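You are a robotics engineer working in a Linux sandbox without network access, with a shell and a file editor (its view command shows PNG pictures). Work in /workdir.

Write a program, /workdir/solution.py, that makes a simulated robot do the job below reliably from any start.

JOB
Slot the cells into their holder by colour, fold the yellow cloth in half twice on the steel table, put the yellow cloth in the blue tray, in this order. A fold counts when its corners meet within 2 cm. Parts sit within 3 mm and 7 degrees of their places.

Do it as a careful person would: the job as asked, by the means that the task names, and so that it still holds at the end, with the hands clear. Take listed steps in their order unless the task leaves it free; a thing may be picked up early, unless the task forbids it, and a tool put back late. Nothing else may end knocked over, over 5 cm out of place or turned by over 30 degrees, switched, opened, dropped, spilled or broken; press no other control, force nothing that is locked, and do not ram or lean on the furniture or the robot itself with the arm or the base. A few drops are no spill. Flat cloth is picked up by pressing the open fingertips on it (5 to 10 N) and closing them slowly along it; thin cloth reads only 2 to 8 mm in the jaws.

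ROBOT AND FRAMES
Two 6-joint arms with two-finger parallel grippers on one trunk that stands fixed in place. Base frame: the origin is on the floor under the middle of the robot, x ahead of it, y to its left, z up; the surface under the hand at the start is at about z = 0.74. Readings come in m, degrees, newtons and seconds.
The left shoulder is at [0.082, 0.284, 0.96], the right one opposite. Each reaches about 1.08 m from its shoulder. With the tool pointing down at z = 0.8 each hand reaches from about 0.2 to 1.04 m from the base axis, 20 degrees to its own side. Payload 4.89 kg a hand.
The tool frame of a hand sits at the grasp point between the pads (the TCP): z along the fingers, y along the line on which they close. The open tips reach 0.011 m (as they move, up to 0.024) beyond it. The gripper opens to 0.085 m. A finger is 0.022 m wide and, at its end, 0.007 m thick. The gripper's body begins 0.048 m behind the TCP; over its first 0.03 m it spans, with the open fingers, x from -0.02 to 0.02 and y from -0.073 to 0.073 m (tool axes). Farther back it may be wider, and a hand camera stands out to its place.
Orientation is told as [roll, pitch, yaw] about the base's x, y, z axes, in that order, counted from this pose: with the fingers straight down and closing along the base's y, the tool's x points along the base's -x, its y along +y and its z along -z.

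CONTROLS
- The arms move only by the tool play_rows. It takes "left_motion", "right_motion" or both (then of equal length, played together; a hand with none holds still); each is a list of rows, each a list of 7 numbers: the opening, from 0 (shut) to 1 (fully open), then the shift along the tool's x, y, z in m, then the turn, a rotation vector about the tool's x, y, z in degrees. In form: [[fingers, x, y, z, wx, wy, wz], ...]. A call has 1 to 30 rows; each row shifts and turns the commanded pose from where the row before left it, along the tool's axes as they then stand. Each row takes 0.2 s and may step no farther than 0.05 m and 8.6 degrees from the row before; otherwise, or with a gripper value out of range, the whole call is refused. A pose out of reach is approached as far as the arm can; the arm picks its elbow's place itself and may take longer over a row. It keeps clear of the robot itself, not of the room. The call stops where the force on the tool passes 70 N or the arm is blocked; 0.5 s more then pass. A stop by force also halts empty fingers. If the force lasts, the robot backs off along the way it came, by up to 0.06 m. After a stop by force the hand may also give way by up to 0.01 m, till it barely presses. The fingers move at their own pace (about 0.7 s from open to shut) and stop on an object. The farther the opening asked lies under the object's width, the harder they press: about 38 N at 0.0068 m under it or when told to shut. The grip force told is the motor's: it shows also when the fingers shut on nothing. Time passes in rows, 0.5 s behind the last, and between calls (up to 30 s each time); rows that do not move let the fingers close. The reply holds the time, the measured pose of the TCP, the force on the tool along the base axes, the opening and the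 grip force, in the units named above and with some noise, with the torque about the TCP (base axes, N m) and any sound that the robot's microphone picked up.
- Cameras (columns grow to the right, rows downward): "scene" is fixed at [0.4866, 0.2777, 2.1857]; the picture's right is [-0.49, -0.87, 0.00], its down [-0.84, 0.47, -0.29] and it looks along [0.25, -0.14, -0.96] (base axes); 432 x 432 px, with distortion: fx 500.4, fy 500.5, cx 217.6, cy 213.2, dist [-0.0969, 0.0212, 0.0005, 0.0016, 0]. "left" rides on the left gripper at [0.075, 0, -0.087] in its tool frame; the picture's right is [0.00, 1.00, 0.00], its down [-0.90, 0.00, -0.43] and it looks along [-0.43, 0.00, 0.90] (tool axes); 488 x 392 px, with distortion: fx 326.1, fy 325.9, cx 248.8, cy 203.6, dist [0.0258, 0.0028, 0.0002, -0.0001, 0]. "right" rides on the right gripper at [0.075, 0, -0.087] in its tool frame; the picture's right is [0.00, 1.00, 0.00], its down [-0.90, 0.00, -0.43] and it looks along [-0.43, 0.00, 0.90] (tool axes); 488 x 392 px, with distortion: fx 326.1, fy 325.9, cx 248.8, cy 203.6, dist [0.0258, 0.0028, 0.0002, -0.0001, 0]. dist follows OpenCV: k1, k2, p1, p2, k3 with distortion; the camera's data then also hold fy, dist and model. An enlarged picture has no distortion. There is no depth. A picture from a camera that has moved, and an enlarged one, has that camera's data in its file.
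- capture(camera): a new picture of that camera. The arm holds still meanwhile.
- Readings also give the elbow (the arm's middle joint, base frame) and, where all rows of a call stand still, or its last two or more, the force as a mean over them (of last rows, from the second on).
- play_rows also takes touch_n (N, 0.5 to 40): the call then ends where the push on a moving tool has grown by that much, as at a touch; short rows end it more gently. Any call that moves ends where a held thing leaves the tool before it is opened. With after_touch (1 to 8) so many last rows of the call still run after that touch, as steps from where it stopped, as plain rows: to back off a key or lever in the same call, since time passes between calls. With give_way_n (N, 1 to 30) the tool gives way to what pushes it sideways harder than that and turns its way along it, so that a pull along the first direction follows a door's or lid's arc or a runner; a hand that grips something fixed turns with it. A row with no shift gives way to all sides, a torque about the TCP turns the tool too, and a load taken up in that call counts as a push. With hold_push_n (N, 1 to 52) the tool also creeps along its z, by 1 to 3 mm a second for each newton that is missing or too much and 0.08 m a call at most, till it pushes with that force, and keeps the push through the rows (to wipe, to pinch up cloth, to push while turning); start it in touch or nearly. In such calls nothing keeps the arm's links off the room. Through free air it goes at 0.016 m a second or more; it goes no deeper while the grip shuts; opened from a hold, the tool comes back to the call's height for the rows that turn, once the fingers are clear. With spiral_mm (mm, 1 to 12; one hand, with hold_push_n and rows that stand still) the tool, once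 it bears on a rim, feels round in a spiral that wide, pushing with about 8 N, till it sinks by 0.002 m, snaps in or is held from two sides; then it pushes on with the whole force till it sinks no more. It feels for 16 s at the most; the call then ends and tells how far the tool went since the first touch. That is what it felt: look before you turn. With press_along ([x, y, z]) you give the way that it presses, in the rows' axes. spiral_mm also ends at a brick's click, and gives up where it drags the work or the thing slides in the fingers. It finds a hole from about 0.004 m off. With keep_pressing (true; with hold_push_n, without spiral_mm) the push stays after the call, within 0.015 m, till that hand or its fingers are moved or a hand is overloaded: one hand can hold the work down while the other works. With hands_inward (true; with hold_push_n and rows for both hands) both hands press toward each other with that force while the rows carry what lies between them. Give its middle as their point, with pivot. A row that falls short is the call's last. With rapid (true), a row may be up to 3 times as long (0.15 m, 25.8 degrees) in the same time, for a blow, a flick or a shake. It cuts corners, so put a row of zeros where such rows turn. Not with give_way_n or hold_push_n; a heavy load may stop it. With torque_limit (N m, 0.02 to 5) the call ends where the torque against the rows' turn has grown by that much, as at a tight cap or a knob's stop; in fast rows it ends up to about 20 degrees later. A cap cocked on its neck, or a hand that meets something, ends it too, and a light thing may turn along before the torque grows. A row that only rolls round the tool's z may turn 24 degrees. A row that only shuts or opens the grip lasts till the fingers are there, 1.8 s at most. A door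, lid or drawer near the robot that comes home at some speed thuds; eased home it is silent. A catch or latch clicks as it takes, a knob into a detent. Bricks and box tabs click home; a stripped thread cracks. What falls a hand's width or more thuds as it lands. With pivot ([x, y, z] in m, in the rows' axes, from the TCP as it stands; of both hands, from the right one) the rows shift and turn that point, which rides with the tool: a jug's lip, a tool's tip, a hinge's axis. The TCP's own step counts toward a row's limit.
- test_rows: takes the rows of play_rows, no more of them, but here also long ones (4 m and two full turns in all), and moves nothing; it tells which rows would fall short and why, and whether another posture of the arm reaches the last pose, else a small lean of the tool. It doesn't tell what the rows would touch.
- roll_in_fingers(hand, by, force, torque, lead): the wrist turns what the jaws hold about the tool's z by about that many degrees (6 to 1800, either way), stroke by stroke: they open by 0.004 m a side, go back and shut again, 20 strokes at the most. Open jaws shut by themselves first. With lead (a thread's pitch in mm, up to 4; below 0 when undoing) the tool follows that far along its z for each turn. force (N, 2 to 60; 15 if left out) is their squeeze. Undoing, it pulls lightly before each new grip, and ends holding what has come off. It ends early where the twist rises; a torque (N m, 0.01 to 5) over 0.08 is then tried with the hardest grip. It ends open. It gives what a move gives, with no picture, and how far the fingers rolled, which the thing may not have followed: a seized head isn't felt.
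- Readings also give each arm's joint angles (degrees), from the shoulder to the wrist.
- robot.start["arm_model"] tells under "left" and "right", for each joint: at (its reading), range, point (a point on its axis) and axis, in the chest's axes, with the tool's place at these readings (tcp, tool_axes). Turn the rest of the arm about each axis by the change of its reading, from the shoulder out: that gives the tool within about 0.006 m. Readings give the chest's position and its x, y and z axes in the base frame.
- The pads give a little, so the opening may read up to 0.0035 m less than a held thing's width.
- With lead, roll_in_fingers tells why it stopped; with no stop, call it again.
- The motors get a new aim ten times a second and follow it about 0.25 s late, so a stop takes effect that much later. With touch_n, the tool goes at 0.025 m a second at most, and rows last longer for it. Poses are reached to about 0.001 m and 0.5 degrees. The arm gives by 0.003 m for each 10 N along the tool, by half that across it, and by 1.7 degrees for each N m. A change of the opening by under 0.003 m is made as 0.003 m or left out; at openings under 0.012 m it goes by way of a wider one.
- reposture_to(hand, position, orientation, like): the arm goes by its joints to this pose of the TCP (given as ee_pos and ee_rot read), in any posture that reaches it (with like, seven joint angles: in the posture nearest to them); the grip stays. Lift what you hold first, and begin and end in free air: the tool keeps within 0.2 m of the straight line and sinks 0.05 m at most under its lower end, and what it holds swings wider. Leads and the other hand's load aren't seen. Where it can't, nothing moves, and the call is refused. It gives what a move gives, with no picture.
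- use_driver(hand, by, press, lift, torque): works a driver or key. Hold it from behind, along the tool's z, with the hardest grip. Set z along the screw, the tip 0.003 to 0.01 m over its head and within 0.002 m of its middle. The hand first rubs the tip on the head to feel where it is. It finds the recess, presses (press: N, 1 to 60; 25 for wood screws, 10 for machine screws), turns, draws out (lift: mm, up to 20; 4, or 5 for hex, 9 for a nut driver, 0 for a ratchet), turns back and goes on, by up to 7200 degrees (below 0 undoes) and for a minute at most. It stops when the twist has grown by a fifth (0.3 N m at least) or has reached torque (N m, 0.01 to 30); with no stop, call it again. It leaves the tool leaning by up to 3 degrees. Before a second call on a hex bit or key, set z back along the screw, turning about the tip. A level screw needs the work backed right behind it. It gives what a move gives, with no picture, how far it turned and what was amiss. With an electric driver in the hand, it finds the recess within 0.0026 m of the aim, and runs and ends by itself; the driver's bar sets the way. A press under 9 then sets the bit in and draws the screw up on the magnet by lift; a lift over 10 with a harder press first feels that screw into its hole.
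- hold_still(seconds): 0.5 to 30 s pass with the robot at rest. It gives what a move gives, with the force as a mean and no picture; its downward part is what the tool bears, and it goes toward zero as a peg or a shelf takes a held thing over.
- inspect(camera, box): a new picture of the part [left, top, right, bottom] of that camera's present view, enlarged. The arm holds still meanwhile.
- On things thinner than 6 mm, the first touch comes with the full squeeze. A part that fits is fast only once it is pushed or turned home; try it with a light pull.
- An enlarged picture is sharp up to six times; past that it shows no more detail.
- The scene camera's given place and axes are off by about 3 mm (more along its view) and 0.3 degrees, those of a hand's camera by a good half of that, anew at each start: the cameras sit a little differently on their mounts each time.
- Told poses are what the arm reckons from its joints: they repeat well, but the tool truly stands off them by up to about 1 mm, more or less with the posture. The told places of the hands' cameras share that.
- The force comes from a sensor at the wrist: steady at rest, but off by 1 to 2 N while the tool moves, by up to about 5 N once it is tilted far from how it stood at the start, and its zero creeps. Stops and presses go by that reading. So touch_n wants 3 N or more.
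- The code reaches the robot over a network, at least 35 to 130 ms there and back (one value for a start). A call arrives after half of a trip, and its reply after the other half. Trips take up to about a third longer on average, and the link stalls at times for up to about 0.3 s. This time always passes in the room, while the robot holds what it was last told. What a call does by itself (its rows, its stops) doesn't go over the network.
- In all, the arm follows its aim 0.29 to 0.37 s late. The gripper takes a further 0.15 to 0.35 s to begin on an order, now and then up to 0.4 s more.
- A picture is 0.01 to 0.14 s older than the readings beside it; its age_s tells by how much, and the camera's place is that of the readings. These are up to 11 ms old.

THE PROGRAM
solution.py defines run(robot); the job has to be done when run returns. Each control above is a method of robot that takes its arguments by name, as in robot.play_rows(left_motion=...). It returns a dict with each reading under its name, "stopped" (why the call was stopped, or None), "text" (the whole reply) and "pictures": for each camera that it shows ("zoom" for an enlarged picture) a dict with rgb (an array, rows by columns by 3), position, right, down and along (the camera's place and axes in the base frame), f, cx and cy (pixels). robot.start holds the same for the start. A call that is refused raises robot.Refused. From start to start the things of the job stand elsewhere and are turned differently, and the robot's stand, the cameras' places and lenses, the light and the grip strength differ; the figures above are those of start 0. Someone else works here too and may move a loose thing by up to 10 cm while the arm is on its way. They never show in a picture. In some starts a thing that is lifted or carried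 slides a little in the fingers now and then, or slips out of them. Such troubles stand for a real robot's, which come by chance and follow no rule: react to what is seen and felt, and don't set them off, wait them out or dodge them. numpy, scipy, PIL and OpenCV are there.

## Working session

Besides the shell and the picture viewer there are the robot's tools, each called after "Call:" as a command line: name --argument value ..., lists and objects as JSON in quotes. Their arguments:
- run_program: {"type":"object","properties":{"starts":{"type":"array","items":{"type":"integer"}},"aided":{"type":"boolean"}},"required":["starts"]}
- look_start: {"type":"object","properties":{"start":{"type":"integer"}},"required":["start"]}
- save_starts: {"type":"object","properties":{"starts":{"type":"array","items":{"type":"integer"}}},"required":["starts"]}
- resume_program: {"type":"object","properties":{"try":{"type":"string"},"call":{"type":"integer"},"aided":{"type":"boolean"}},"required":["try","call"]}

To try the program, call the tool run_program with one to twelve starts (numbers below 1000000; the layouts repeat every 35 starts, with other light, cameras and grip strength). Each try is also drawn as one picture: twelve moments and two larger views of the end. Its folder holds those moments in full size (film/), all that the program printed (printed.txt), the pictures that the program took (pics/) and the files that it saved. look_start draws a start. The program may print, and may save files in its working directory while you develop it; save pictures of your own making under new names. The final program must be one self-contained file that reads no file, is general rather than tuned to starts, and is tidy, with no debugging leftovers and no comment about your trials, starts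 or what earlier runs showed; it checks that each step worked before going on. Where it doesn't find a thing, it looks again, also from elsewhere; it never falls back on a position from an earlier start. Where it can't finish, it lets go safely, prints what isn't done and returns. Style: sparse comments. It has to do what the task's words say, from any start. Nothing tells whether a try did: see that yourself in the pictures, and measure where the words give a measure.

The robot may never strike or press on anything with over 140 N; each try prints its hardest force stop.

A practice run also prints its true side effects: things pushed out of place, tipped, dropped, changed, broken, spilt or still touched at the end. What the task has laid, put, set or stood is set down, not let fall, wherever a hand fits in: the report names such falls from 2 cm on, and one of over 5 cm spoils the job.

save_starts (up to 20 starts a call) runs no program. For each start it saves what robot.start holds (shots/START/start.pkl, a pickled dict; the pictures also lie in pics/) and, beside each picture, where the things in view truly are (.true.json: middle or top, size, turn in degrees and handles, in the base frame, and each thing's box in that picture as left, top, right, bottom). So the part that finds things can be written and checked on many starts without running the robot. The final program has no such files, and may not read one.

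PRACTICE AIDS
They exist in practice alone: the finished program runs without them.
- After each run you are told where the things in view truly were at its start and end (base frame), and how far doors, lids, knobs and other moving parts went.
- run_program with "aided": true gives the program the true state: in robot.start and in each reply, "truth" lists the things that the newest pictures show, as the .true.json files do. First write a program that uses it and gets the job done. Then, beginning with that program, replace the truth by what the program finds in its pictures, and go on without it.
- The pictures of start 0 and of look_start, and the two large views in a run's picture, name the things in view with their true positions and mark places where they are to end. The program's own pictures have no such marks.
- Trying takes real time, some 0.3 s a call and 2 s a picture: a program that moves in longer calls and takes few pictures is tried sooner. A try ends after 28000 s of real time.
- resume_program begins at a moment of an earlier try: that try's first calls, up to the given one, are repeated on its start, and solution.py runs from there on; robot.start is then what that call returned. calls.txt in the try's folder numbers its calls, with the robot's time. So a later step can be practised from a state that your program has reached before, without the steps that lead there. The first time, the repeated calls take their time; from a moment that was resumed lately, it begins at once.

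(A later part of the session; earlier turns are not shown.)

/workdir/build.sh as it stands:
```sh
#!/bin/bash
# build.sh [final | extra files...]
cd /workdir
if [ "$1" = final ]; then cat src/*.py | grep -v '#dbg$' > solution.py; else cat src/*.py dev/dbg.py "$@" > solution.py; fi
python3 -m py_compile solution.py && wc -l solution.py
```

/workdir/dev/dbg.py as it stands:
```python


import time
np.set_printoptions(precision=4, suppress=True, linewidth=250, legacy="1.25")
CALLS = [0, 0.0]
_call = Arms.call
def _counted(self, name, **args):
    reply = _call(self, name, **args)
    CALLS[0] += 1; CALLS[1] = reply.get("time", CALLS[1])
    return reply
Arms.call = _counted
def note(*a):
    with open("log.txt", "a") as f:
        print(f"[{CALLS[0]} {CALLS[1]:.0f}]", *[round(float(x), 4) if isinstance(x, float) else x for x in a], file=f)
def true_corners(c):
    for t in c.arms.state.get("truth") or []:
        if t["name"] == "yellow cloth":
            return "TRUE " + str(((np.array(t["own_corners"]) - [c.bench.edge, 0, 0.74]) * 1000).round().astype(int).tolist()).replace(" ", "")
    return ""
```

```bash
cd /workdir && ./build.sh final && python3 dev/lint.py; wc solution.py; ls src dev
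```

```text
1543 solution.py
never used []
undefined set()
attrs never read set()
longest 120 0
 1543  9308 76316 solution.py
dev:
aims.py
apart.py
at.py
ball.py
bf.py
bias.py
choice.py
clothonly.py
conf.py
conf2.py
d1.py
data.py
dbg.py
e1.py
e10.py
e11.py
e12.py
e13.py
e14.py
e15.py
e2.py
e3.py
e4.py
e5.py
e6.py
e7.py
e8.py
e9.py
e_outline_v1.py
ed.py
f_cloth_v1.py
f_cloth_v2.py
feas.py
fills.py
final_v1.py
first.py
folds.py
full.py
grips.py
ins.py
judge.py
kin.py
knock.py
late.py
layers.py
lib0.py
lib1.py
lint.py
log.sh
looks.py
mid.py
mont.py
pinches.py
pre.py
pre2.py
reach.py
rect.py
redo.py
resume.py
sheet.py
src_v2
src_v3
src_v4
states.pkl
states.py
stows.py
strip.py
strip2.pkl
strip2.py
sumup.py
surv.py
t1.py
tail.py
truth.py
v.sh
x1.py
x2.py
x3.py
x4.py
x5.py
x6.py
x7.py

src:
a_base.py
b_sight.py
c_bench.py
d_cells.py
e_outline.py
f_cloth.py
z_run.py
```

```bash
cd /workdir && sed -n 1,420p solution.py
```

```text
"""Slots the cells into their holder, folds the cloth twice and lays it in the tray."""
import contextlib
import itertools

import cv2
import numpy as np
from scipy import ndimage
from scipy.optimize import linear_sum_assignment, minimize
from scipy.spatial.transform import Rotation

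HANDS = ("left", "right")
SIDE = {"left": 1, "right": -1}
UP = np.array([0.0, 0.0, 1.0])
OPEN = 0.085


class Trouble(Exception):
    """A step did not work."""


# ---------------------------------------------------------------- geometry

def unit(v):
    return np.asarray(v, float) / np.linalg.norm(v)


def heading(degrees):
    return np.array([np.cos(np.radians(degrees)), np.sin(np.radians(degrees))])


def bearing(v):
    return float(np.degrees(np.arctan2(v[1], v[0])))


def wrap(degrees, period=360):
    return (degrees + period / 2) % period - period / 2


def across(v):
    return np.array([-v[1], v[0]])


def at(xy, z):
    xy = np.asarray(xy, float)[..., :2]
    return np.concatenate([xy, np.broadcast_to(z, xy.shape[:-1])[..., None]], -1)


def turn(axis, degrees):
    return Rotation.from_euler(axis, degrees, degrees=True).as_matrix()


def downward(yaw=0.0, lean=0.0):
    """Fingers down; a positive lean takes the wrist toward the camera's side."""
    return turn("z", yaw) @ turn("y", -lean) @ np.diag([-1.0, 1.0, -1.0])


def forward(hand, dip, yaw=0.0, toe=0.0):
    """Fingers ahead and dipped, one above the other, the camera on the outer side."""
    s = SIDE[hand]
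    return turn("z", yaw) @ turn("y", dip) @ turn("z", -s * toe) @ turn("y", -90) @ downward(-90 * s)


def tip_length(width):
    f = width / OPEN
    return 0.0245 - 0.0135 * f * (0.2 + 0.8 * f)


def by_tips(point, rot, width=0.0):
    """The pose that puts the middle of the fingertips at the point."""
    return np.asarray(point, float) - rot[:, 2] * tip_length(width), rot


# ---------------------------------------------------------------- pictures

# Columns: brightness, red over green, yellow over blue; all of logarithms.
TONES = np.array([[1 / 3, 1, 0.5], [1 / 3, -1, 0.5], [1 / 3, 0, -1]], np.float32)


def read(image, pixels):
    flat = np.asarray(pixels, np.float32).reshape(-1, 2)
    padded = np.pad(flat, ((0, -len(flat) % 512), (0, 0))).reshape(-1, 512, 2)
    got = cv2.remap(image, padded, None, cv2.INTER_LINEAR, borderMode=cv2.BORDER_REPLICATE)
    return got.reshape(-1, *image.shape[2:])[:len(flat)].reshape(np.shape(pixels)[:-1] + image.shape[2:])


class View:
    """A picture with its camera."""

    def __init__(self, picture, fingers=False):
        self.tones = np.log(np.asarray(picture["rgb"], np.float32) + 6) @ TONES
        self.origin = np.array(picture["position"], float)
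        self.axes = np.array([picture["right"], picture["down"], picture["along"]], float)
        self.focal = np.array([picture["f"], picture.get("fy", picture["f"])], float)
        self.centre = np.array([picture["cx"], picture["cy"]], float)
        self.dist = np.zeros(5) if picture.get("dist") is None else np.array(picture["dist"], float)
        self.size = np.array(self.tones.shape[1::-1])
        self.fingers = fingers

    def slopes(self, points):
        c = (np.asarray(points, float) - self.origin) @ self.axes.T
        return np.clip(c[..., :2] / np.maximum(c[..., 2:], 1e-3), -1.5, 1.5)

    def project(self, points):
        n = self.slopes(points)
        x, y = n[..., 0], n[..., 1]
        k1, k2, p1, p2, k3 = self.dist
        r = x * x + y * y
        bent = np.stack([x * k + 2 * p1 * x * y + p2 * (r + 2 * x * x),
                         y * k + 2 * p2 * x * y + p1 * (r + 2 * y * y)], -1)
        return bent * self.focal + self.centre

    def shows(self, points):
        px = self.project(points)
        inside = ((px >= 1) & (px <= self.size - 2)).all(-1)
        if self.fingers:
            n = self.slopes(points)
            inside &= (n[..., 1] < 0.085) | (np.abs(n[..., 0]) < 0.3)
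        return inside

    def sample(self, points):
        return read(self.tones, self.project(points))

    def scale(self, point):
        """Pixels to the metre at the point."""
        return self.focal[0] / np.linalg.norm(point - self.origin)


class Grid:
    """A regular grid on a level plane; rows run along x, columns along y."""

    def __init__(self, low, high, step):
        self.low, self.step = np.array(low, float), step
        shape = np.ceil((np.array(high) - self.low) / step).astype(int)
        self.xy = self.low + step * np.stack(np.meshgrid(*map(np.arange, shape), indexing="ij"), -1)

    def picture(self, view, z):
        points = at(self.xy, z)
        return view.sample(points), view.shows(points)

    def place(self, index):
        return self.low + self.step * np.asarray(index, float)

    def index(self, xy):
        return np.round((np.asarray(xy)[..., :2] - self.low) / self.step).astype(int)


# ---------------------------------------------------------------- the robot

class Arms:
    """Moves the hands through poses in the base frame."""

    def __init__(self, robot):
        self.robot = robot
        self.state = dict(robot.start)
        self.opening = {h: min(OPEN, self.width(h)) for h in HANDS}
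        self.model = robot.start["arm_model"]
        self.first = {h: (self.pose(h), View(robot.start["pictures"][h])) for h in HANDS}

    def call(self, name, **args):
        try:
            reply = getattr(self.robot, name)(**args)
        except self.robot.Refused as refusal:
            raise Trouble(f"a call was refused: {refusal}") from None
        self.state.update(reply)
        return reply

    def pose(self, hand):
        tilt = turn("xyz", self.state[hand + "_ee_rot"])
        return np.array(self.state[hand + "_ee_pos"], float), tilt @ downward()

    def width(self, hand):
        return self.state[hand + "_gripper_width"]

    def force(self, hand):
        return np.array(self.state[hand + "_contact_force"], float)

    def joints(self, hand, position, rot):
        """The stretch left in the arm (m) and the angles of its first and last wrist joint."""
        s = SIDE[hand]
        base = np.array(self.model[hand]["point"][0]) + self.state["chest position"]
        wrist = position - 0.242 * rot[:, 2] - base
        swing = np.arctan2(wrist[1], wrist[0]) + s * np.arcsin(min(1.0, 0.134 / np.hypot(*wrist[:2])))
        out = np.array([np.cos(swing), np.sin(swing), 0.0])
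        link = unit(np.cross(rot[:, 2], np.cross(UP, out)))
        reach = wrist - 0.1 * link
        span = np.hypot(reach @ out, reach[2])
        elbow = np.arccos(np.clip((span ** 2 - 0.425 ** 2 - 0.392 ** 2) / (2 * 0.425 * 0.392), -1, 1))
        shoulder = np.arctan2(reach @ out, reach[2]) - np.arctan2(0.392 * np.sin(elbow), 0.425 + 0.392 * np.cos(elbow))
        bend = shoulder + elbow + np.pi / 2 - np.arctan2(link @ out, link[2])
        roll = s * np.arctan2(-rot[:, 1] @ link, -rot[:, 0] @ link)
        return 0.817 - span, np.degrees(bend), np.degrees(roll)

    def reaches(self, hand, position, rot, spare=0.012):
        slack, bend, roll = self.joints(hand, position, rot)
        return spare < slack < 0.6 and bend < 270 and abs(roll) < 168

    def apart(self, poses):
        """Whether the wrists and cameras of two hands that point down keep clear of each other."""
        parts = []
        for hand, (position, rot, *_) in poses.items():
            out = unit(at(position - self.model[hand]["point"][0], 0.0))
            parts.append(position + np.array([0 * out, -0.1 * out, 0.08 * rot[:, 0]]))
        return len(parts) < 2 or np.linalg.norm(parts[0][:, None] - parts[1], axis=-1).min() > 0.105

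    def leg(self, hand, start, end):
        """The turn from one pose to another, rolling the way that the wrist allows."""
        (p0, r0), (p1, r1) = start, end
        z = r0.T @ r1[:, 2]
        axis = np.cross(UP, z)
        tilt = axis / max(np.linalg.norm(axis), 1e-9) * np.arctan2(np.linalg.norm(axis), z[2])
        rest = Rotation.from_rotvec(tilt).as_matrix().T @ r0.T @ r1
        roll = bearing(rest[:2, 0])

        def between(f, roll):
            return p0 + f * (p1 - p0), r0 @ Rotation.from_rotvec(f * tilt).as_matrix() @ turn("z", f * roll)

        mean = (self.joints(hand, p0, r0)[2] + self.joints(hand, p1, r1)[2]) / 2
        roll = min(roll, roll - np.copysign(360, roll),
                   key=lambda r: abs(self.joints(hand, *between(0.5, r))[2] - mean))
        return lambda f: between(f, roll), np.hypot(roll, np.degrees(np.linalg.norm(tilt)))

    def drawn_in(self, poses):
        """The poses, brought back toward the robot till the arms are long enough for all of them."""
        for back in np.arange(0, 0.3, 0.004):
            nearer = {h: (position - [back, 0, 0], rot) for h, (position, rot) in poses.items()}
            if all(self.joints(h, *pose)[0] > 0.01 for h, pose in nearer.items()):
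                return nearer
        return poses

    def move(self, *ways, step=0.045, swing=8.0, rest=0, roughly=False, **options):
        """Each way holds for some hands (position, rotation[, opening]); None keeps a part as it is."""
        hands = [h for h in HANDS if any(h in way for way in ways)]
        now = {h: self.pose(h) for h in hands}
        rows, places = {h: [] for h in hands}, {h: [] for h in hands}
        for way in (*ways, *[{}] * rest):
            ends, legs, count = {}, {}, way.get("rows", 1)
            for h in hands:
                goal = way.get(h, (None, None))
                ends[h] = tuple(old if new is None else np.asarray(new, float) for old, new in zip(now[h], goal))
                if len(goal) > 2:
                    self.opening[h] = goal[2]
            for h, end in (self.drawn_in(ends) if roughly else ends).items():
                legs[h], angle = self.leg(h, now[h], end)
                length = np.linalg.norm(end[0] - now[h][0])
                count = max(count, int(np.ceil(max(length / way.get("step", step), angle / swing))))
            for h, i in itertools.product(hands, range(count)):
                (p0, r0), now[h] = now[h], legs[h]((i + 1) / count)
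                twist = Rotation.from_matrix(r0.T @ now[h][1]).as_rotvec(degrees=True)
                rows[h].append([self.opening[h] / OPEN, *(r0.T @ (now[h][0] - p0)), *twist])
                places[h].append(now[h][0])
        for i in range(0, len(rows[hands[0]]), 30):
            motion = {h + "_motion": np.round(rows[h][i:i + 30], 7).tolist() for h in hands}
            reply = self.call("play_rows", **motion, **options)
            if reply["stopped"] and "touch_n" in options:
                return True
            if reply["stopped"]:
                raise Trouble(reply["stopped"])
            missed = max(np.linalg.norm(self.pose(h)[0] - places[h][:i + 30][-1]) for h in hands)
            if missed > 0.012 and "hold_push_n" not in options:
                raise Trouble("a hand fell short of its goal")
        return False

    def look(self, hand, fingers=True):
        return View(self.call("capture", camera=hand)["pictures"][hand], fingers)

    def zoom(self, hand, point, radius):
        """An enlarged picture of what lies within the radius of the point."""
        position, rot = self.pose(hand)
        (p0, r0), whole = self.first[hand]
        seen = p0 + r0 @ rot.T @ (point - position)
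        half = whole.focal[0] * radius / np.linalg.norm(seen - whole.origin) * whole.size / whole.size[1]
        half = np.clip(half, whole.size / 12, whole.size / 2 - 1)
        middle = np.clip(whole.project(seen), half, whole.size - half)
        box = [int(round(v)) for v in (*(middle - half), *(middle + half))]
        return View(self.call("inspect", camera=hand, box=box)["pictures"]["zoom"])

    def viewpoint(self, hand, point, distance, yaw=0.0, lean=0.0):
        """A pose from which the point shows clear of the fingers; it leans more where reach is short."""
        (p0, r0), whole = self.first[hand]
        offset = r0.T @ (whole.origin - p0 + distance * unit(whole.axes[2] - 0.19 * whole.axes[1]))
        for extra in range(0, 45, 5):
            rot = downward(yaw, lean + extra)
            position = point - rot @ offset
            if self.reaches(hand, position, rot):
                return position, rot
        return None


# ---------------------------------------------------------------- fitting shapes to pictures

def contrast(view, ends, blur):
    """The step in tone across each of the segments; blur is in pixels."""
    image = cv2.GaussianBlur(view.tones, (0, 0), blur)
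    px = view.project(ends).astype(np.float32)
    start, run = px[..., :1, :], px[..., 1:, :] - px[..., :1, :]
    normal = run[..., ::-1] * np.float32([-blur, blur]) / (np.linalg.norm(run, axis=-1, keepdims=True) + 1e-6)
    spots = start + np.linspace(0.15, 0.85, 6, dtype=np.float32)[:, None] * run
    steps = read(image, spots + normal) - read(image, spots - normal)
    halves = steps[..., :3, :].mean(-2), steps[..., 3:, :].mean(-2)
    agreed = np.sqrt(np.maximum((halves[0] * halves[1]) @ np.float32([1, 0.5, 0.3]), 0))
    return agreed / (agreed + 0.06)


def search(score, start, spans, first=9, blur=0.0006, finest=0.00035):
    """The best parameters on grids that shrink along with the blur (m) handed to score."""
    best, spans, count = np.array(start, float), np.array(spans, float), np.broadcast_to(first, len(start))
    for _ in range(6):
        axes = [np.linspace(-s, s, n) if s else [0.0] for s, n in zip(spans, count)]
        trials = best + np.array(list(itertools.product(*axes)))
        values = score(trials, max(blur, finest))
        best = trials[np.argmax(values)]
        spans, count, blur = spans * 2.6 / (count - 1), np.full(len(best), 5), blur * 0.7
    return best, float(values.max())


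def ring(length, width):
    """The sides of a level rectangle about the origin."""
    corners = at(np.array([[-1, -1], [1, -1], [1, 1], [-1, 1]]) * [length / 2, width / 2], 0.0)
    return np.stack([corners, np.roll(corners, -1, 0)], 1)


def placed(shape, origins, rots):
    return np.einsum("nij,...j->n...i", rots, shape) + origins.reshape(len(rots), *[1] * (shape.ndim - 1), 3)


def fit_level(view, shape, xy, z, yaw, reach, swing, **options):
    """Fits segments that lie on a level plane; gives their place, turn and score."""
    scale = view.scale(at(xy, z))

    def score(trials, blur):
        ends = placed(shape, at(trials[:, :2], z), turn("z", trials[:, 2:]))
        return (contrast(view, ends, max(0.8, blur * scale)) * view.shows(ends).all(-1)).mean(-1)

    best, value = search(score, [*xy[:2], yaw], [reach, reach, swing], **options)
    return best[:2], best[2], value


def is_cloth(t):
    return (t[..., 2] > 0.6) & (np.abs(t[..., 1] - 0.14 * t[..., 2]) < 0.16)


def is_wood(t):
    return (np.abs(t[..., 2] - 0.65) < 0.33) & (np.abs(t[..., 1] - 0.5 * t[..., 2]) < 0.11)


def is_blue(t):
    return (t[..., 2] < -0.3) & (t[..., 1] < -0.1)


def disc(radius):
    size = 2 * int(round(radius)) + 1
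    return cv2.getStructuringElement(cv2.MORPH_ELLIPSE, (size, size))


def vote(views, grid, z, test):
    """Where most of the views that show a spot of the plane pass the test there."""
    tally = 0
    for view in views:
        tones, shown = grid.picture(view, z)
        tally = tally + shown * (2 * test(tones) - 1)
    return tally > 0


def outlines(mask, grid, closing=0.004, opening=0.003):
    """The outlines of the mask's patches in the base frame, the largest first."""
    mask = cv2.morphologyEx(mask.astype(np.uint8), cv2.MORPH_CLOSE, disc(closing / grid.step))
    mask = cv2.morphologyEx(mask, cv2.MORPH_OPEN, disc(opening / grid.step))
    found = cv2.findContours(mask, cv2.RETR_EXTERNAL, cv2.CHAIN_APPROX_NONE)[0]
    return [grid.place(c[:, 0, ::-1]).astype(np.float32) for c in sorted(found, key=cv2.contourArea, reverse=True)]


def bounds(outline):
    """The middle of the smallest rectangle round the points, its sizes along x and y, and its turn."""
    middle, size, angle = cv2.minAreaRect(np.float32(outline))
    yaw = wrap(angle, 90)
    return np.array(middle), np.array(size if round((angle - yaw) / 90) % 2 == 0 else size[::-1]), yaw


# ---------------------------------------------------------------- the table and what stands on it

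ROOM = Grid((0.35, -0.85), (1.25, 0.85), 0.002)
HOLDER = np.array([0.096, 0.208, 0.026])
HOLES = at([(x, 0.0403 * k) for x in (0.0265, -0.0157) for k in (2, 1, 0, -1, -2)], 0.0)
TAGS = HOLES - [0.0142, 0, 0]
SLOTS = np.concatenate([ring(0.0138, 0.0138)[None] + HOLES[:, None, None],
                        ring(0.010, 0.022)[None] + TAGS[:, None, None]], 1)


def find_edge(views, top, limit):
    """The x of the table's front edge, which lies nearer than the limit."""
    total = count = 0
    for view in views:
        tones, shown = ROOM.picture(view, top)
        shown = ndimage.binary_erosion(shown, iterations=4)
        total = total + shown * np.clip(ndimage.gaussian_filter1d(tones[..., 0], 1.5, 0, order=1), -0.03, 0.03)
        count = count + shown
    x = ROOM.xy[:, 0, 0]
    return float(x[np.argmax(np.abs((total / np.maximum(count, 1)).sum(1)) * (x < limit))])


def find_tray(views, top):
    """Its middle and turn; the cloth may cut it into two patches."""
    patches = outlines(vote(views, ROOM, top + 0.02, is_blue), ROOM, opening=0.006)[:5]
    for parts in (*itertools.combinations(patches, 2), *itertools.combinations(patches, 1)):
        middle, size, yaw = bounds(np.vstack(parts))
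        if size.min() > 0.2 and size.max() < 0.255 and max(map(cv2.contourArea, parts)) > 0.005:
            return middle, yaw
    return None


def find_holder(views, top):
    """Wooden patches of the holder's size, the nearest first."""
    found = [bounds(o) for o in outlines(vote(views, ROOM, top + HOLDER[2], is_wood), ROOM, 0.012, 0.012)]
    found = [(middle + heading(yaw) * (size[0] - HOLDER[0]) / 2, yaw)
             for middle, size, yaw in found if np.abs(size - HOLDER[:2]).max() < 0.04]
    return sorted(found, key=lambda f: f[0][0])


def table_tone(view, point):
```

```bash
cd /workdir && cp solution.py dev/final_v2.py && sed -n 420,900p solution.py
```

```text
def table_tone(view, point):
    """The tone of the bare table round the point."""
    around = at(Grid(point[:2] - 0.07, point[:2] + 0.07, 0.004).xy, point[2])
    tones = view.sample(around)[view.shows(around)]
    grey = tones[np.abs(tones[:, 1:]).max(1) < 0.2]
    return np.median(grey, 0) if len(grey) else np.array([4.5, 0.0, 0.0])


# ---------------------------------------------------------------- cells

# A cell's frame sits in the middle of its cap's top; the label faces -x.
CELL, CAP, TALL = 0.0122, 0.0113, 0.048
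SIDES = at([heading(180 + 90 * k) for k in range(4)], 0.0).round()


def box(upper, lower):
    """The edges of a stretch of the cell, and the normals of the two faces at each."""
    edges, normals = [], []
    for side, after in zip(SIDES, np.roll(SIDES, -1, 0)):
        a, b = (side - after) * CELL / 2, (side + after) * CELL / 2
        edges += [(a - upper * UP, b - upper * UP), (b - upper * UP, b - lower * UP), (a - lower * UP, b - lower * UP)]
        normals += [(side, UP), (side, after), (side, -UP)]
    return np.array(edges), np.array(normals)


CAP_BOX, GLASS_BOX = box(0, CAP), box(CAP, TALL)
LABEL = ring(0.0052, 0.0111) @ turn("y", 90) + [-0.0063, 0, -0.0171]


def box_score(view, shape, origins, rots, blur):
    ends, normals = placed(shape[0], origins, rots), placed(shape[1], 0 * origins, rots)
    sight = view.origin - ends[:, :, :1]
    facing = (normals * sight).sum(-1).max(-1) / np.linalg.norm(sight[:, :, 0], axis=-1)
    weight = np.clip(facing * 8, 0, 1) * view.shows(ends).all(-1)
    steps = contrast(view, ends, max(0.7, blur * view.scale(origins[0])))
    return (steps * weight).sum(-1) / np.maximum(weight.sum(-1), 5)


def cap_tone(view, origin, rot):
    spots = at(list(itertools.product((-0.0025, 0, 0.0025), repeat=2)), 0.0)
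    return np.median(view.sample(origin + spots @ rot.T), 0)


def unlike(a, b):
    return float(np.linalg.norm((np.asarray(a) - b) * [0.6, 1, 0.7]))


def fit_cap(views, origin, yaw, reach, swing, **options):
    """Fits a cap whose top is level and at the origin's height."""
    def score(trials, blur):
        origins, rots = at(trials[:, :2], origin[2]), turn("z", trials[:, 2:])
        return np.mean([box_score(v, CAP_BOX, origins, rots, blur) for v in views], 0)

    best, value = search(score, [*origin[:2], yaw], [reach, reach, swing], **options)
    return at(best, origin[2]), best[2], value


def cap_spots(views, grid, z):
    """Places on the plane where the views agree on a square of a cap's size, the clearest first."""
    half, span = CELL / 2 / grid.step, np.arange(-8, 9.0)
    total, count = 0, 0
    for view in views:
        tones, shown = grid.picture(view, z)
        shown = ndimage.binary_erosion(shown, iterations=6)
        answers = []
        for yaw in range(0, 90, 15):
            sides = []
            for normal in map(heading, yaw + 90 * np.arange(4)):
                out = span[:, None] * normal[0] + span * normal[1] - half
                along = span[:, None] * normal[1] - span * normal[0]
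                kernel = out * np.exp(-out ** 2 / 1.2 - (along / (0.75 * half)) ** 4)
                kernel = np.where(kernel > 0, kernel / kernel[kernel > 0].sum(), kernel / -kernel[kernel < 0].sum())
                step = cv2.filter2D(tones, -1, kernel.astype(np.float32))
                sides.append(np.log1p(np.sqrt(step ** 2 @ np.float32([1, 0.5, 0.3])) / 0.03))
            answers.append(shown * (np.mean(sides, 0) + np.min(sides, 0)) / 2)
        total, count = total + np.array(answers), count + shown
    total = total / (count + 0.4)
    best = total.max(0)
    peaks = np.argwhere((best == ndimage.maximum_filter(best, int(3 * half))) & (best > 0.9))
    return [(at(grid.place(p), z), 15.0 * total[:, p[0], p[1]].argmax(), best[tuple(p)])
            for p in sorted(peaks, key=lambda p: -best[tuple(p)])]


def lettering(view, origin, rot):
    """For each side of the cell, how much dark print shows where a label would be; nan if unseen."""
    marks = np.full(4, np.nan)
    u, z = np.meshgrid(np.linspace(-0.005, 0.005, 50), np.linspace(-0.0143, -0.0198, 28))
    for k, side in enumerate(SIDES):
        points = origin + (side * CELL / 2 + u[..., None] * np.cross(UP, side) + z[..., None] * UP) @ rot.T
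        if rot @ side @ unit(view.origin - points[14, 25]) > 0.22 and view.shows(points).all():
            patch = cv2.GaussianBlur(view.sample(points)[..., 0], (0, 0), 0.8)
            marks[k] = cv2.morphologyEx(patch, cv2.MORPH_BLACKHAT, np.ones((1, 11), np.uint8))[4:-4].mean()
    return marks


def body_side(view, origin, yaw):
    """For a lying cell, how well its glass fits in each of the four ways that it may point."""
    rots = turn("z", yaw + 90 * np.arange(4)[:, None]) @ turn("y", -90)
    return box_score(view, GLASS_BOX, origin - CELL / 2 * UP + CAP / 2 * rots[:, :, 2], rots, 0.0004)


def between_fingers(view, position, rot):
    """How far along the tool's y the middle of the jaws shows, by the edges of their light plates."""
    y = np.arange(-200, 201) * 0.0001
    face = np.array([[(0.011, v, z) for v in y] for z in np.linspace(-0.002, 0.005, 15)])
    slope = ndimage.gaussian_filter1d(view.sample(position + face @ rot.T)[..., 0].mean(0), 2, order=1)
    middles, scales = np.array(list(itertools.product(y[140:261], np.arange(0.85, 1.15, 0.01)))).T
    edges = middles[:, None] + scales[:, None] * [-0.0124, -0.0074, 0.0074, 0.0124]
    return middles[np.argmax(np.sqrt(np.maximum(np.interp(edges, y, slope) * [1, -1, 1, -1], 0)).sum(1))]


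def fit_label(view, origin, rot, way, reach):
    """How far along the way the held cell's label shows from where it should be."""
    shape = np.concatenate([LABEL, CAP_BOX[0][[0, 2]]]) @ rot.T

    def score(trials, blur):
        return contrast(view, shape + (origin + trials * way)[:, None, None], blur * view.scale(origin)).mean(-1)

    return search(score, [0.0], [reach], first=61, blur=0.0002, finest=0.00015)[0][0]


# ---------------------------------------------------------------- the workplace

# Points round the gripper and its camera, in the tool frame.
HULL = np.array(list(itertools.product([0.1], (-0.03, 0.03), (-0.11, -0.065)))
                + list(itertools.product((-0.03, 0.03), (-0.073, 0.073), [-0.05]))
                + list(itertools.product((-0.06, 0.06), (-0.06, 0.06), [-0.2])))


class Bench:
    """Knows where the table, the holder and the tray are."""

    def __init__(self, arms):
        self.arms, self.top, self.skew = arms, 0.74, 0.0
        self.edge = self.tray = self.holder = self.tags = None

    def explore(self):
        views = []
        for shift in ((0, 0, 0), (0.05, -0.1, 0.05), (-0.1, 0.1, 0.08)):
            views += self.overview(np.array(shift))
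            self.tray = find_tray(views, self.top)
            if self.tray and find_holder(views, self.top):
                break
        else:
            raise Trouble("the tray or the holder is not in sight")
        self.edge = find_edge(views, self.top, self.tray[0][0] - 0.13)
        self.feel_top([self.edge + 0.035, self.tray[0][1]])
        self.edge = find_edge(views, self.top, self.tray[0][0] - 0.13)
        self.feel_edge(self.tray[0][1] + 0.1)
        self.study_holder(views)

    def overview(self, shift=(0, 0, 0)):
        views = []
        for x, y in ((0.56, 0.2), (0.68, -0.02), (0.62, -0.24)):
            self.arms.move({h: (np.add([x, y + 0.3 * SIDE[h], self.top + 0.38], shift), downward(0, -5), OPEN)
                            for h in HANDS})
            views += [self.arms.look(h) for h in HANDS]
        return views

    def parked(self, hand):
        return np.array([0.5, 0.52 * SIDE[hand], self.top + 0.3]), downward()

    def withdraw(self, hand):
        """Opens the hand a little and takes it up and away; a step that fails does not end this."""
        arms = self.arms
        position, rot = arms.pose(hand)
        goals = [(None, None, 0.022)] * (arms.opening[hand] < 0.02)
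        if position[2] < self.top + 0.06 and abs(rot[2, 2]) < 0.6:
            position = position - [0.03, 0, 0]
            goals.append((position, None))
        if position[2] < self.top + 0.16:
            goals.append((at(position, self.top + 0.16), None))
        for goal in (*goals, (*self.parked(hand), OPEN)):
            with contextlib.suppress(Trouble):
                arms.move({hand: goal}, rest=2 * (goal[0] is None), roughly=goal[0] is not None)

    def feel_top(self, xy):
        arms = self.arms
        arms.move({"right": (at(xy, self.top + 0.12), downward(), 0.0)}, {"right": (at(xy, self.top + 0.05), None)})
        if not arms.move({"right": (at(xy, self.top), None)}, step=0.003, touch_n=4):
            raise Trouble("the table is not where it seemed")
        self.top = arms.pose("right")[0][2] - tip_length(0)
        arms.move({"right": (at(xy, self.top + 0.1), None)})

    def feel_edge(self, y):
        arms, z = self.arms, self.top + 0.012
        arms.move(*[{"right": ([self.edge - 0.035, y, z + rise], downward(), 0.0)} for rise in (0.1, 0.025)])
        early = arms.move({"right": ([self.edge - 0.03, y, z], None)}, step=0.005, touch_n=5)
        if early or not arms.move({"right": ([self.edge + 0.01, y, z], None)}, step=0.004, touch_n=4):
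            raise Trouble("the table's edge is not where it seemed")
        self.edge = arms.pose("right")[0][0] + 0.011
        arms.move({"right": ([self.edge - 0.03, y, z], None)}, {"right": ([self.edge - 0.03, y, z + 0.15], None)},
                  {"right": (*self.parked("right"), OPEN)})

    def register(self, view):
        """Shifts the camera's given place so that the table's edge shows where it was felt."""
        grid = Grid((self.edge - 0.012, view.origin[1] - 0.25), (self.edge + 0.012, view.origin[1] + 0.25), 0.0005)
        tones, shown = grid.picture(view, self.top)
        bare = (shown & ~is_cloth(tones)).all(0)
        if bare.sum() > 100:
            slope = np.abs(ndimage.gaussian_filter1d(np.median(tones[:, bare, 0], 1), 2, order=1))
            if slope.max() > 0.02:
                self.skew = grid.xy[np.argmax(slope), 0, 0] + 0.0008 - self.edge
        view.origin[0] -= self.skew

    def study_holder(self, views):
        """Reads the places of the holes and the colours of their tags from close by."""
        z = self.top + HOLDER[2]
        for xy, yaw in find_holder(views, self.top):
            view = self.view_of("left", at(xy, z), 0.24, -5)
            xy, yaw, score = fit_level(view, np.vstack(SLOTS), xy, z, yaw, 0.014, 6, first=(21, 21, 7), blur=0.001)
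            if score > 0.5:
                self.holder = at(xy, z), yaw
                if self.tags is None:
                    table = table_tone(view, at(xy - [0.05, 0], self.top))
                    self.tags = [cap_tone(view, p, np.eye(3)) - table for p in at(xy, z) + TAGS @ turn("z", yaw).T]
                return
        raise Trouble("the holder's holes cannot be made out")

    def hole(self, slot):
        return self.holder[0] + turn("z", self.holder[1]) @ HOLES[slot]

    def on_holder(self, point, margin=0.0):
        return (np.abs((point - self.holder[0]) @ turn("z", self.holder[1]))[:2] < HOLDER[:2] / 2 + margin).all()

    def allows(self, hand, position, rot):
        """Whether the pose is in reach and clear of the sloping leaflet behind the holder."""
        hull = position + HULL @ rot.T
        limit = self.holder[0][0] + 0.06 + 0.33 * (hull[:, 2] - self.top)
        return self.arms.reaches(hand, position, rot) and (hull[:, 0] < limit).all()

    def view_of(self, hand, point, distance, lean, yaw=0.0):
        pose = self.arms.viewpoint(hand, point, distance, yaw, lean)
        if pose is None:
            raise Trouble("no place to look from")
        self.arms.move({hand: (*pose, OPEN)})
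        return self.arms.look(hand)


# ---------------------------------------------------------------- slotting the cells

JAWS = 0.022
GRIP = 0.013
HOVER = 0.06
LEANS = range(0, 36, 5)


class Cell:
    """The middle of the cap's upper face, and the hand's yaw that has the camera on the label's
    side or, if the cell lies, at the cap's end."""

    def __init__(self, origin, yaw, lying=False):
        self.origin, self.yaw, self.lying = origin, yaw, lying

    def turned(self, degrees):
        return Cell(self.origin, self.yaw + degrees, self.lying)

    def tips(self):
        if self.lying:
            return self.origin + at(heading(self.yaw) * (GRIP - CAP / 2), -0.0045)
        return self.origin - GRIP * UP

    def grasp(self, lean, rise=0.0):
        return by_tips(self.tips() + rise * UP, downward(self.yaw, lean), CELL)

    def footprint(self):
        along = np.linspace(0, TALL - CAP, 5) * self.lying
        return self.origin[:2] + along[:, None] * heading(self.yaw)


class Cells:
    def __init__(self, arms, bench):
        self.arms, self.bench = arms, bench
        self.seen, self.missing = {}, list(range(len(HOLES)))
        self.held = None
        self.shifts, self.doubts = itertools.cycle((0.0, -0.06, 0.05)), []

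    def slot_all(self, cloth):
        """If a cell is nowhere to be seen, one side of the cloth after another is turned back."""
        for side in (90, 90, 170, 10, None):
            for slot in list(self.missing):
                self.slot(slot)
            self.check()
            if not self.missing:
                return
            self.survey()
            if side and not set(self.missing) <= set(self.seen):
                cloth.turn_back(heading(side))
        raise Trouble(f"{len(self.missing)} of the cells are not in their holes")

    def slot(self, slot):
        troubles = 0
        for _ in range(8):
            try:
                if slot not in self.seen:
                    self.survey()
                if slot not in self.seen or self.advance(slot):
                    return
            except Trouble as trouble:
                print("Trying a cell again:", trouble)
                self.let_go()
                self.seen.pop(slot, None)
                troubles += 1
                if troubles == 3:
                    return

    def advance(self, slot):
        """Slots the cell or, where no one grip serves for that, sets it down in a better way."""
        cell = self.examine(slot)
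        goal = Cell(self.bench.hole(slot) + 0.03 * UP, self.bench.holder[1])
        direct = [lean for lean in LEANS if self.can("left", cell, lean) and self.can("left", goal, lean)]
        if direct and not cell.lying and self.room(slot, cell) > 0:
            self.insert(slot, direct[0], self.pick("left", slot, cell, direct[0], labelled=True))
            self.missing.remove(slot)
            return True
        turns = (0, 180) if cell.lying else (0, 90, 180, 270)
        grips = [(h, k, lean) for h in HANDS for lean in LEANS for k in turns if self.can(h, cell.turned(k), lean)]
        if not grips:
            raise Trouble("a cell is out of reach")
        upright = [g for g in grips if g[1:] == (0, 30)] if cell.lying else []
        hand, k, lean = max(upright or grips, key=lambda g: min(0, self.room(slot, cell.turned(g[1]))))
        self.pick(hand, slot, cell.turned(k), lean)
        if upright:
            self.held = hand, False, lean - 90
            self.seen[slot] = self.put_down((150, -150, 130, -130))
        else:
            self.seen[slot] = self.put_down((k, k - 30, k + 30, k - 60, k + 60)).turned(-k)
        if hand == "right":
            self.travel(hand, *self.bench.parked(hand))
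        return False

    def can(self, hand, cell, lean):
        return all(self.bench.allows(hand, *cell.grasp(lean, rise)) for rise in (0, HOVER))

    def others(self, slot=None):
        return np.vstack([[9.0, 9.0]] + [cell.footprint() for s, cell in self.seen.items() if s != slot])

    def room(self, slot, cell):
        """The gap between the open fingers and the nearest other cell."""
        near = np.abs((self.others(slot) - cell.tips()[:2]) @ turn("z", cell.yaw)[:2, :2])
        return np.linalg.norm(np.maximum(near - [0.011, JAWS / 2 + 0.007], 0), axis=1).min() - 0.009

    def survey(self):
        """Finds the cells that are not yet slotted, from other places each time, and sorts them by colour."""
        bench, views = self.bench, []
        middle = bench.holder[0] + [0, next(self.shifts), 0]
        for x, ys in ((bench.edge + 0.1, (0.27, 0.09, -0.09, -0.27)), (middle[0] - 0.04, (-0.27, -0.09, 0.09, 0.27))):
            views += [bench.view_of("left", np.array([x, middle[1] + y, bench.top]), 0.36, -10) for y in ys]
        grid = Grid((bench.edge - 0.01, middle[1] - 0.42), (middle[0] + 0.08, middle[1] + 0.42), 0.0015)
        self.seen = {}
        for height in (TALL, CELL):
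            wanted = [slot for slot in self.missing if slot not in self.seen]
            if wanted:
                self.seen.update(self.match(views, grid, height, wanted))

    def match(self, views, grid, height, wanted):
        bench, cells, costs = self.bench, [], []
        spots = [s for s in cap_spots(views, grid, bench.top + height) if not bench.on_holder(s[0], 0.003)]
        for origin, yaw, clarity in spots[:30]:
            near = [v for v in views if v.shows(origin)]
            origin, yaw, _ = fit_cap(near, origin, yaw, 0.002, 15, first=5)
            tone = np.median([cap_tone(v, origin, np.eye(3)) - table_tone(v, at(origin, bench.top)) for v in near], 0)
            cells.append(Cell(origin, yaw, height < TALL))
            trust = 0.3 ** sum(np.linalg.norm(origin - doubt) < 0.008 for doubt in self.doubts)
            costs.append([trust * min(unlike(tone, bench.tags[slot]) - 0.5 * clarity + 0.55, 0) for slot in wanted])
        pairs = zip(*linear_sum_assignment(np.reshape(costs, (len(cells), len(wanted)))))
        return {wanted[j]: cells[i] for i, j in pairs if costs[i][j] < 0}

    def has_colour(self, tone, slot):
        gaps = [unlike(tone, tag) for tag in self.bench.tags]
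        return gaps[slot] < min(min(gaps) + 0.2, 0.6)

    def confirm(self, view, slot, cell):
        """Fits the cap in a close picture and checks its colour."""
        fits = [fit_cap([view], cell.origin, cell.yaw + k, 0.007, 18, first=(21, 21, 5)) for k in (0, 45)]
        origin, yaw, score = max(fits, key=lambda fit: fit[2])
        tone = cap_tone(view, origin, np.eye(3)) - table_tone(view, at(origin, self.bench.top))
        if score < 0.4 or not self.has_colour(tone, slot):
            self.doubts.append(cell.origin)
            raise Trouble("it is not where it was")
        return Cell(origin, cell.yaw + wrap(yaw - cell.yaw, 90), cell.lying)

    def examine(self, slot):
        """Looks at two sides at a time till it is plain where the label or the glass points."""
        cell = self.seen[slot]
        toward = bearing(cell.origin[:2] - [0.06, 0.3])
        marks, glass = np.full(4, np.nan), np.zeros(4)
        for _ in range(4):
            unseen, point = np.isnan(marks), at(cell.origin, self.bench.top + 0.035)
            angles = cell.yaw + 45 + 90 * np.flatnonzero(unseen | np.roll(unseen, -1))
            poses = (self.arms.viewpoint("left", point, 0.185, angle, 15)
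                     for angle in sorted(angles, key=lambda angle: abs(wrap(angle - toward))))
            pose = next(filter(None, poses), None)
            if pose is None or unseen.sum() < 2:
                break
            self.travel("left", *pose, JAWS)
            view = self.arms.zoom("left", cell.origin - 0.01 * UP, 0.055 if cell.lying else 0.03)
            cell = self.confirm(view, slot, cell)
            marks = np.fmax(marks, lettering(view, cell.origin, turn("z", cell.yaw)))
            glass += body_side(view, cell.origin, cell.yaw)
            if not cell.lying and np.nan_to_num(marks).max() > 0.06:
                break
        self.seen[slot] = cell.turned(90 * np.argmax(glass if cell.lying else np.nan_to_num(marks, nan=0.035)))
        return self.seen[slot]

    def travel(self, hand, position, rot, *opening):
        """Goes to the pose by a way that passes over the cells."""
        here, clear = self.arms.pose(hand)[0], self.bench.top + 0.125
        ways = [{hand: (at(here, clear), None)}] if here[2] < clear - 0.003 else []
        ways.append({hand: (at(position, max(position[2], clear)), rot, *opening)})
        if position[2] < clear:
            ways.append({hand: (position, None)})
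        self.arms.move(*ways, rest=1)

    def pick(self, hand, slot, cell, lean, labelled=False):
        """Takes the cell by its cap; gives how far the fingertips are below its top."""
        arms = self.arms
        if hand == "right":
            self.travel("left", *self.bench.parked("left"))
        self.travel(hand, *cell.grasp(lean, HOVER), JAWS)
        view = arms.zoom(hand, cell.origin - 0.008 * UP, 0.025)
        cell = self.confirm(view, slot, cell)
        if labelled and not lettering(view, cell.origin, turn("z", cell.yaw))[0] > 0.04:
            raise Trouble("its label is on another side")
        position, rot = cell.grasp(lean)
        arms.move({hand: cell.grasp(lean, GRIP + 0.012)})
        arms.move({hand: (position, rot)}, step=0.005, touch_n=5)
        if arms.pose(hand)[0][2] > position[2] + 0.004:
            raise Trouble("the fingers met something")
        arms.move({hand: (None, None, 0.0)}, rest=1)
        if not 0.008 < arms.width(hand) < 0.014:
            raise Trouble("the fingers missed it")
        self.held = hand, cell.lying, lean
        del self.seen[slot]
        return GRIP + position[2] - arms.pose(hand)[0][2]

    def put_down(self, yaws):
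        """Sets the held cell on a free spot near the table's edge."""
        arms, bench = self.arms, self.bench
        hand, lying, lean = self.held
        y = bench.holder[0][1] + (0 if hand == "left" else -0.1)
        farthest = bench.edge + (0.07 if lean < 0 else 0.12)
        spots = Grid((bench.edge + 0.05, y - 0.08), (farthest, y + 0.2), 0.01).xy.reshape(-1, 2)
        gaps = np.linalg.norm(spots[:, None] - self.others(), axis=-1).min(1)
        order = np.argsort(0.01 * np.abs(spots[:, 1] - y) - np.minimum(gaps, 0.12))
        choices = (Cell(p, yaw, lying) for p in at(spots[order], bench.top + (CELL if lying else TALL)) for yaw in yaws)
        cell = next((c for c in choices if self.can(hand, c, lean)), None)
        if cell is None:
            raise Trouble("there is no place to set it down")
        self.travel(hand, *cell.grasp(lean, 0.014))
        touched = arms.move({hand: cell.grasp(lean, -0.012)}, step=0.003, touch_n=3.5)
        if not touched or arms.width(hand) < 0.005:
            raise Trouble("it has left the fingers")
        self.release(hand)
        return cell

    def release(self, hand):
        self.held = None
        self.arms.move({hand: (None, None, JAWS)}, rest=2)
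        self.arms.move({hand: (self.arms.pose(hand)[0] + 0.03 * UP, None)}, step=0.015)

    def let_go(self):
        if self.held and self.arms.width(self.held[0]) > 0.005:
            with contextlib.suppress(Trouble):
                self.put_down((0, 30, -30, 150, -150))
        self.held = None
        for hand in HANDS:
            if self.arms.pose(hand)[0][2] < self.bench.top + 0.12:
                self.release(hand)
        self.travel("right", *self.bench.parked("right"), OPEN)

    def aim(self, slot, lean, grip):
        """Sees the hole and the held cell in one picture; gives the cell's foot in the tool frame."""
        arms, bench = self.arms, self.bench
        hole, yaw = bench.hole(slot), bench.holder[1]
        self.travel("left", *Cell(hole + (TALL + 0.03) * UP, yaw).grasp(lean))
        position, rot = arms.pose("left")
        if arms.width("left") < 0.005:
            raise Trouble("it has left the fingers")
        view = arms.zoom("left", hole + 0.036 * UP, 0.038)
        xy, _, score = fit_level(view, SLOTS[slot] - HOLES[slot], hole, hole[2], yaw, 0.005, 0, first=21)
```

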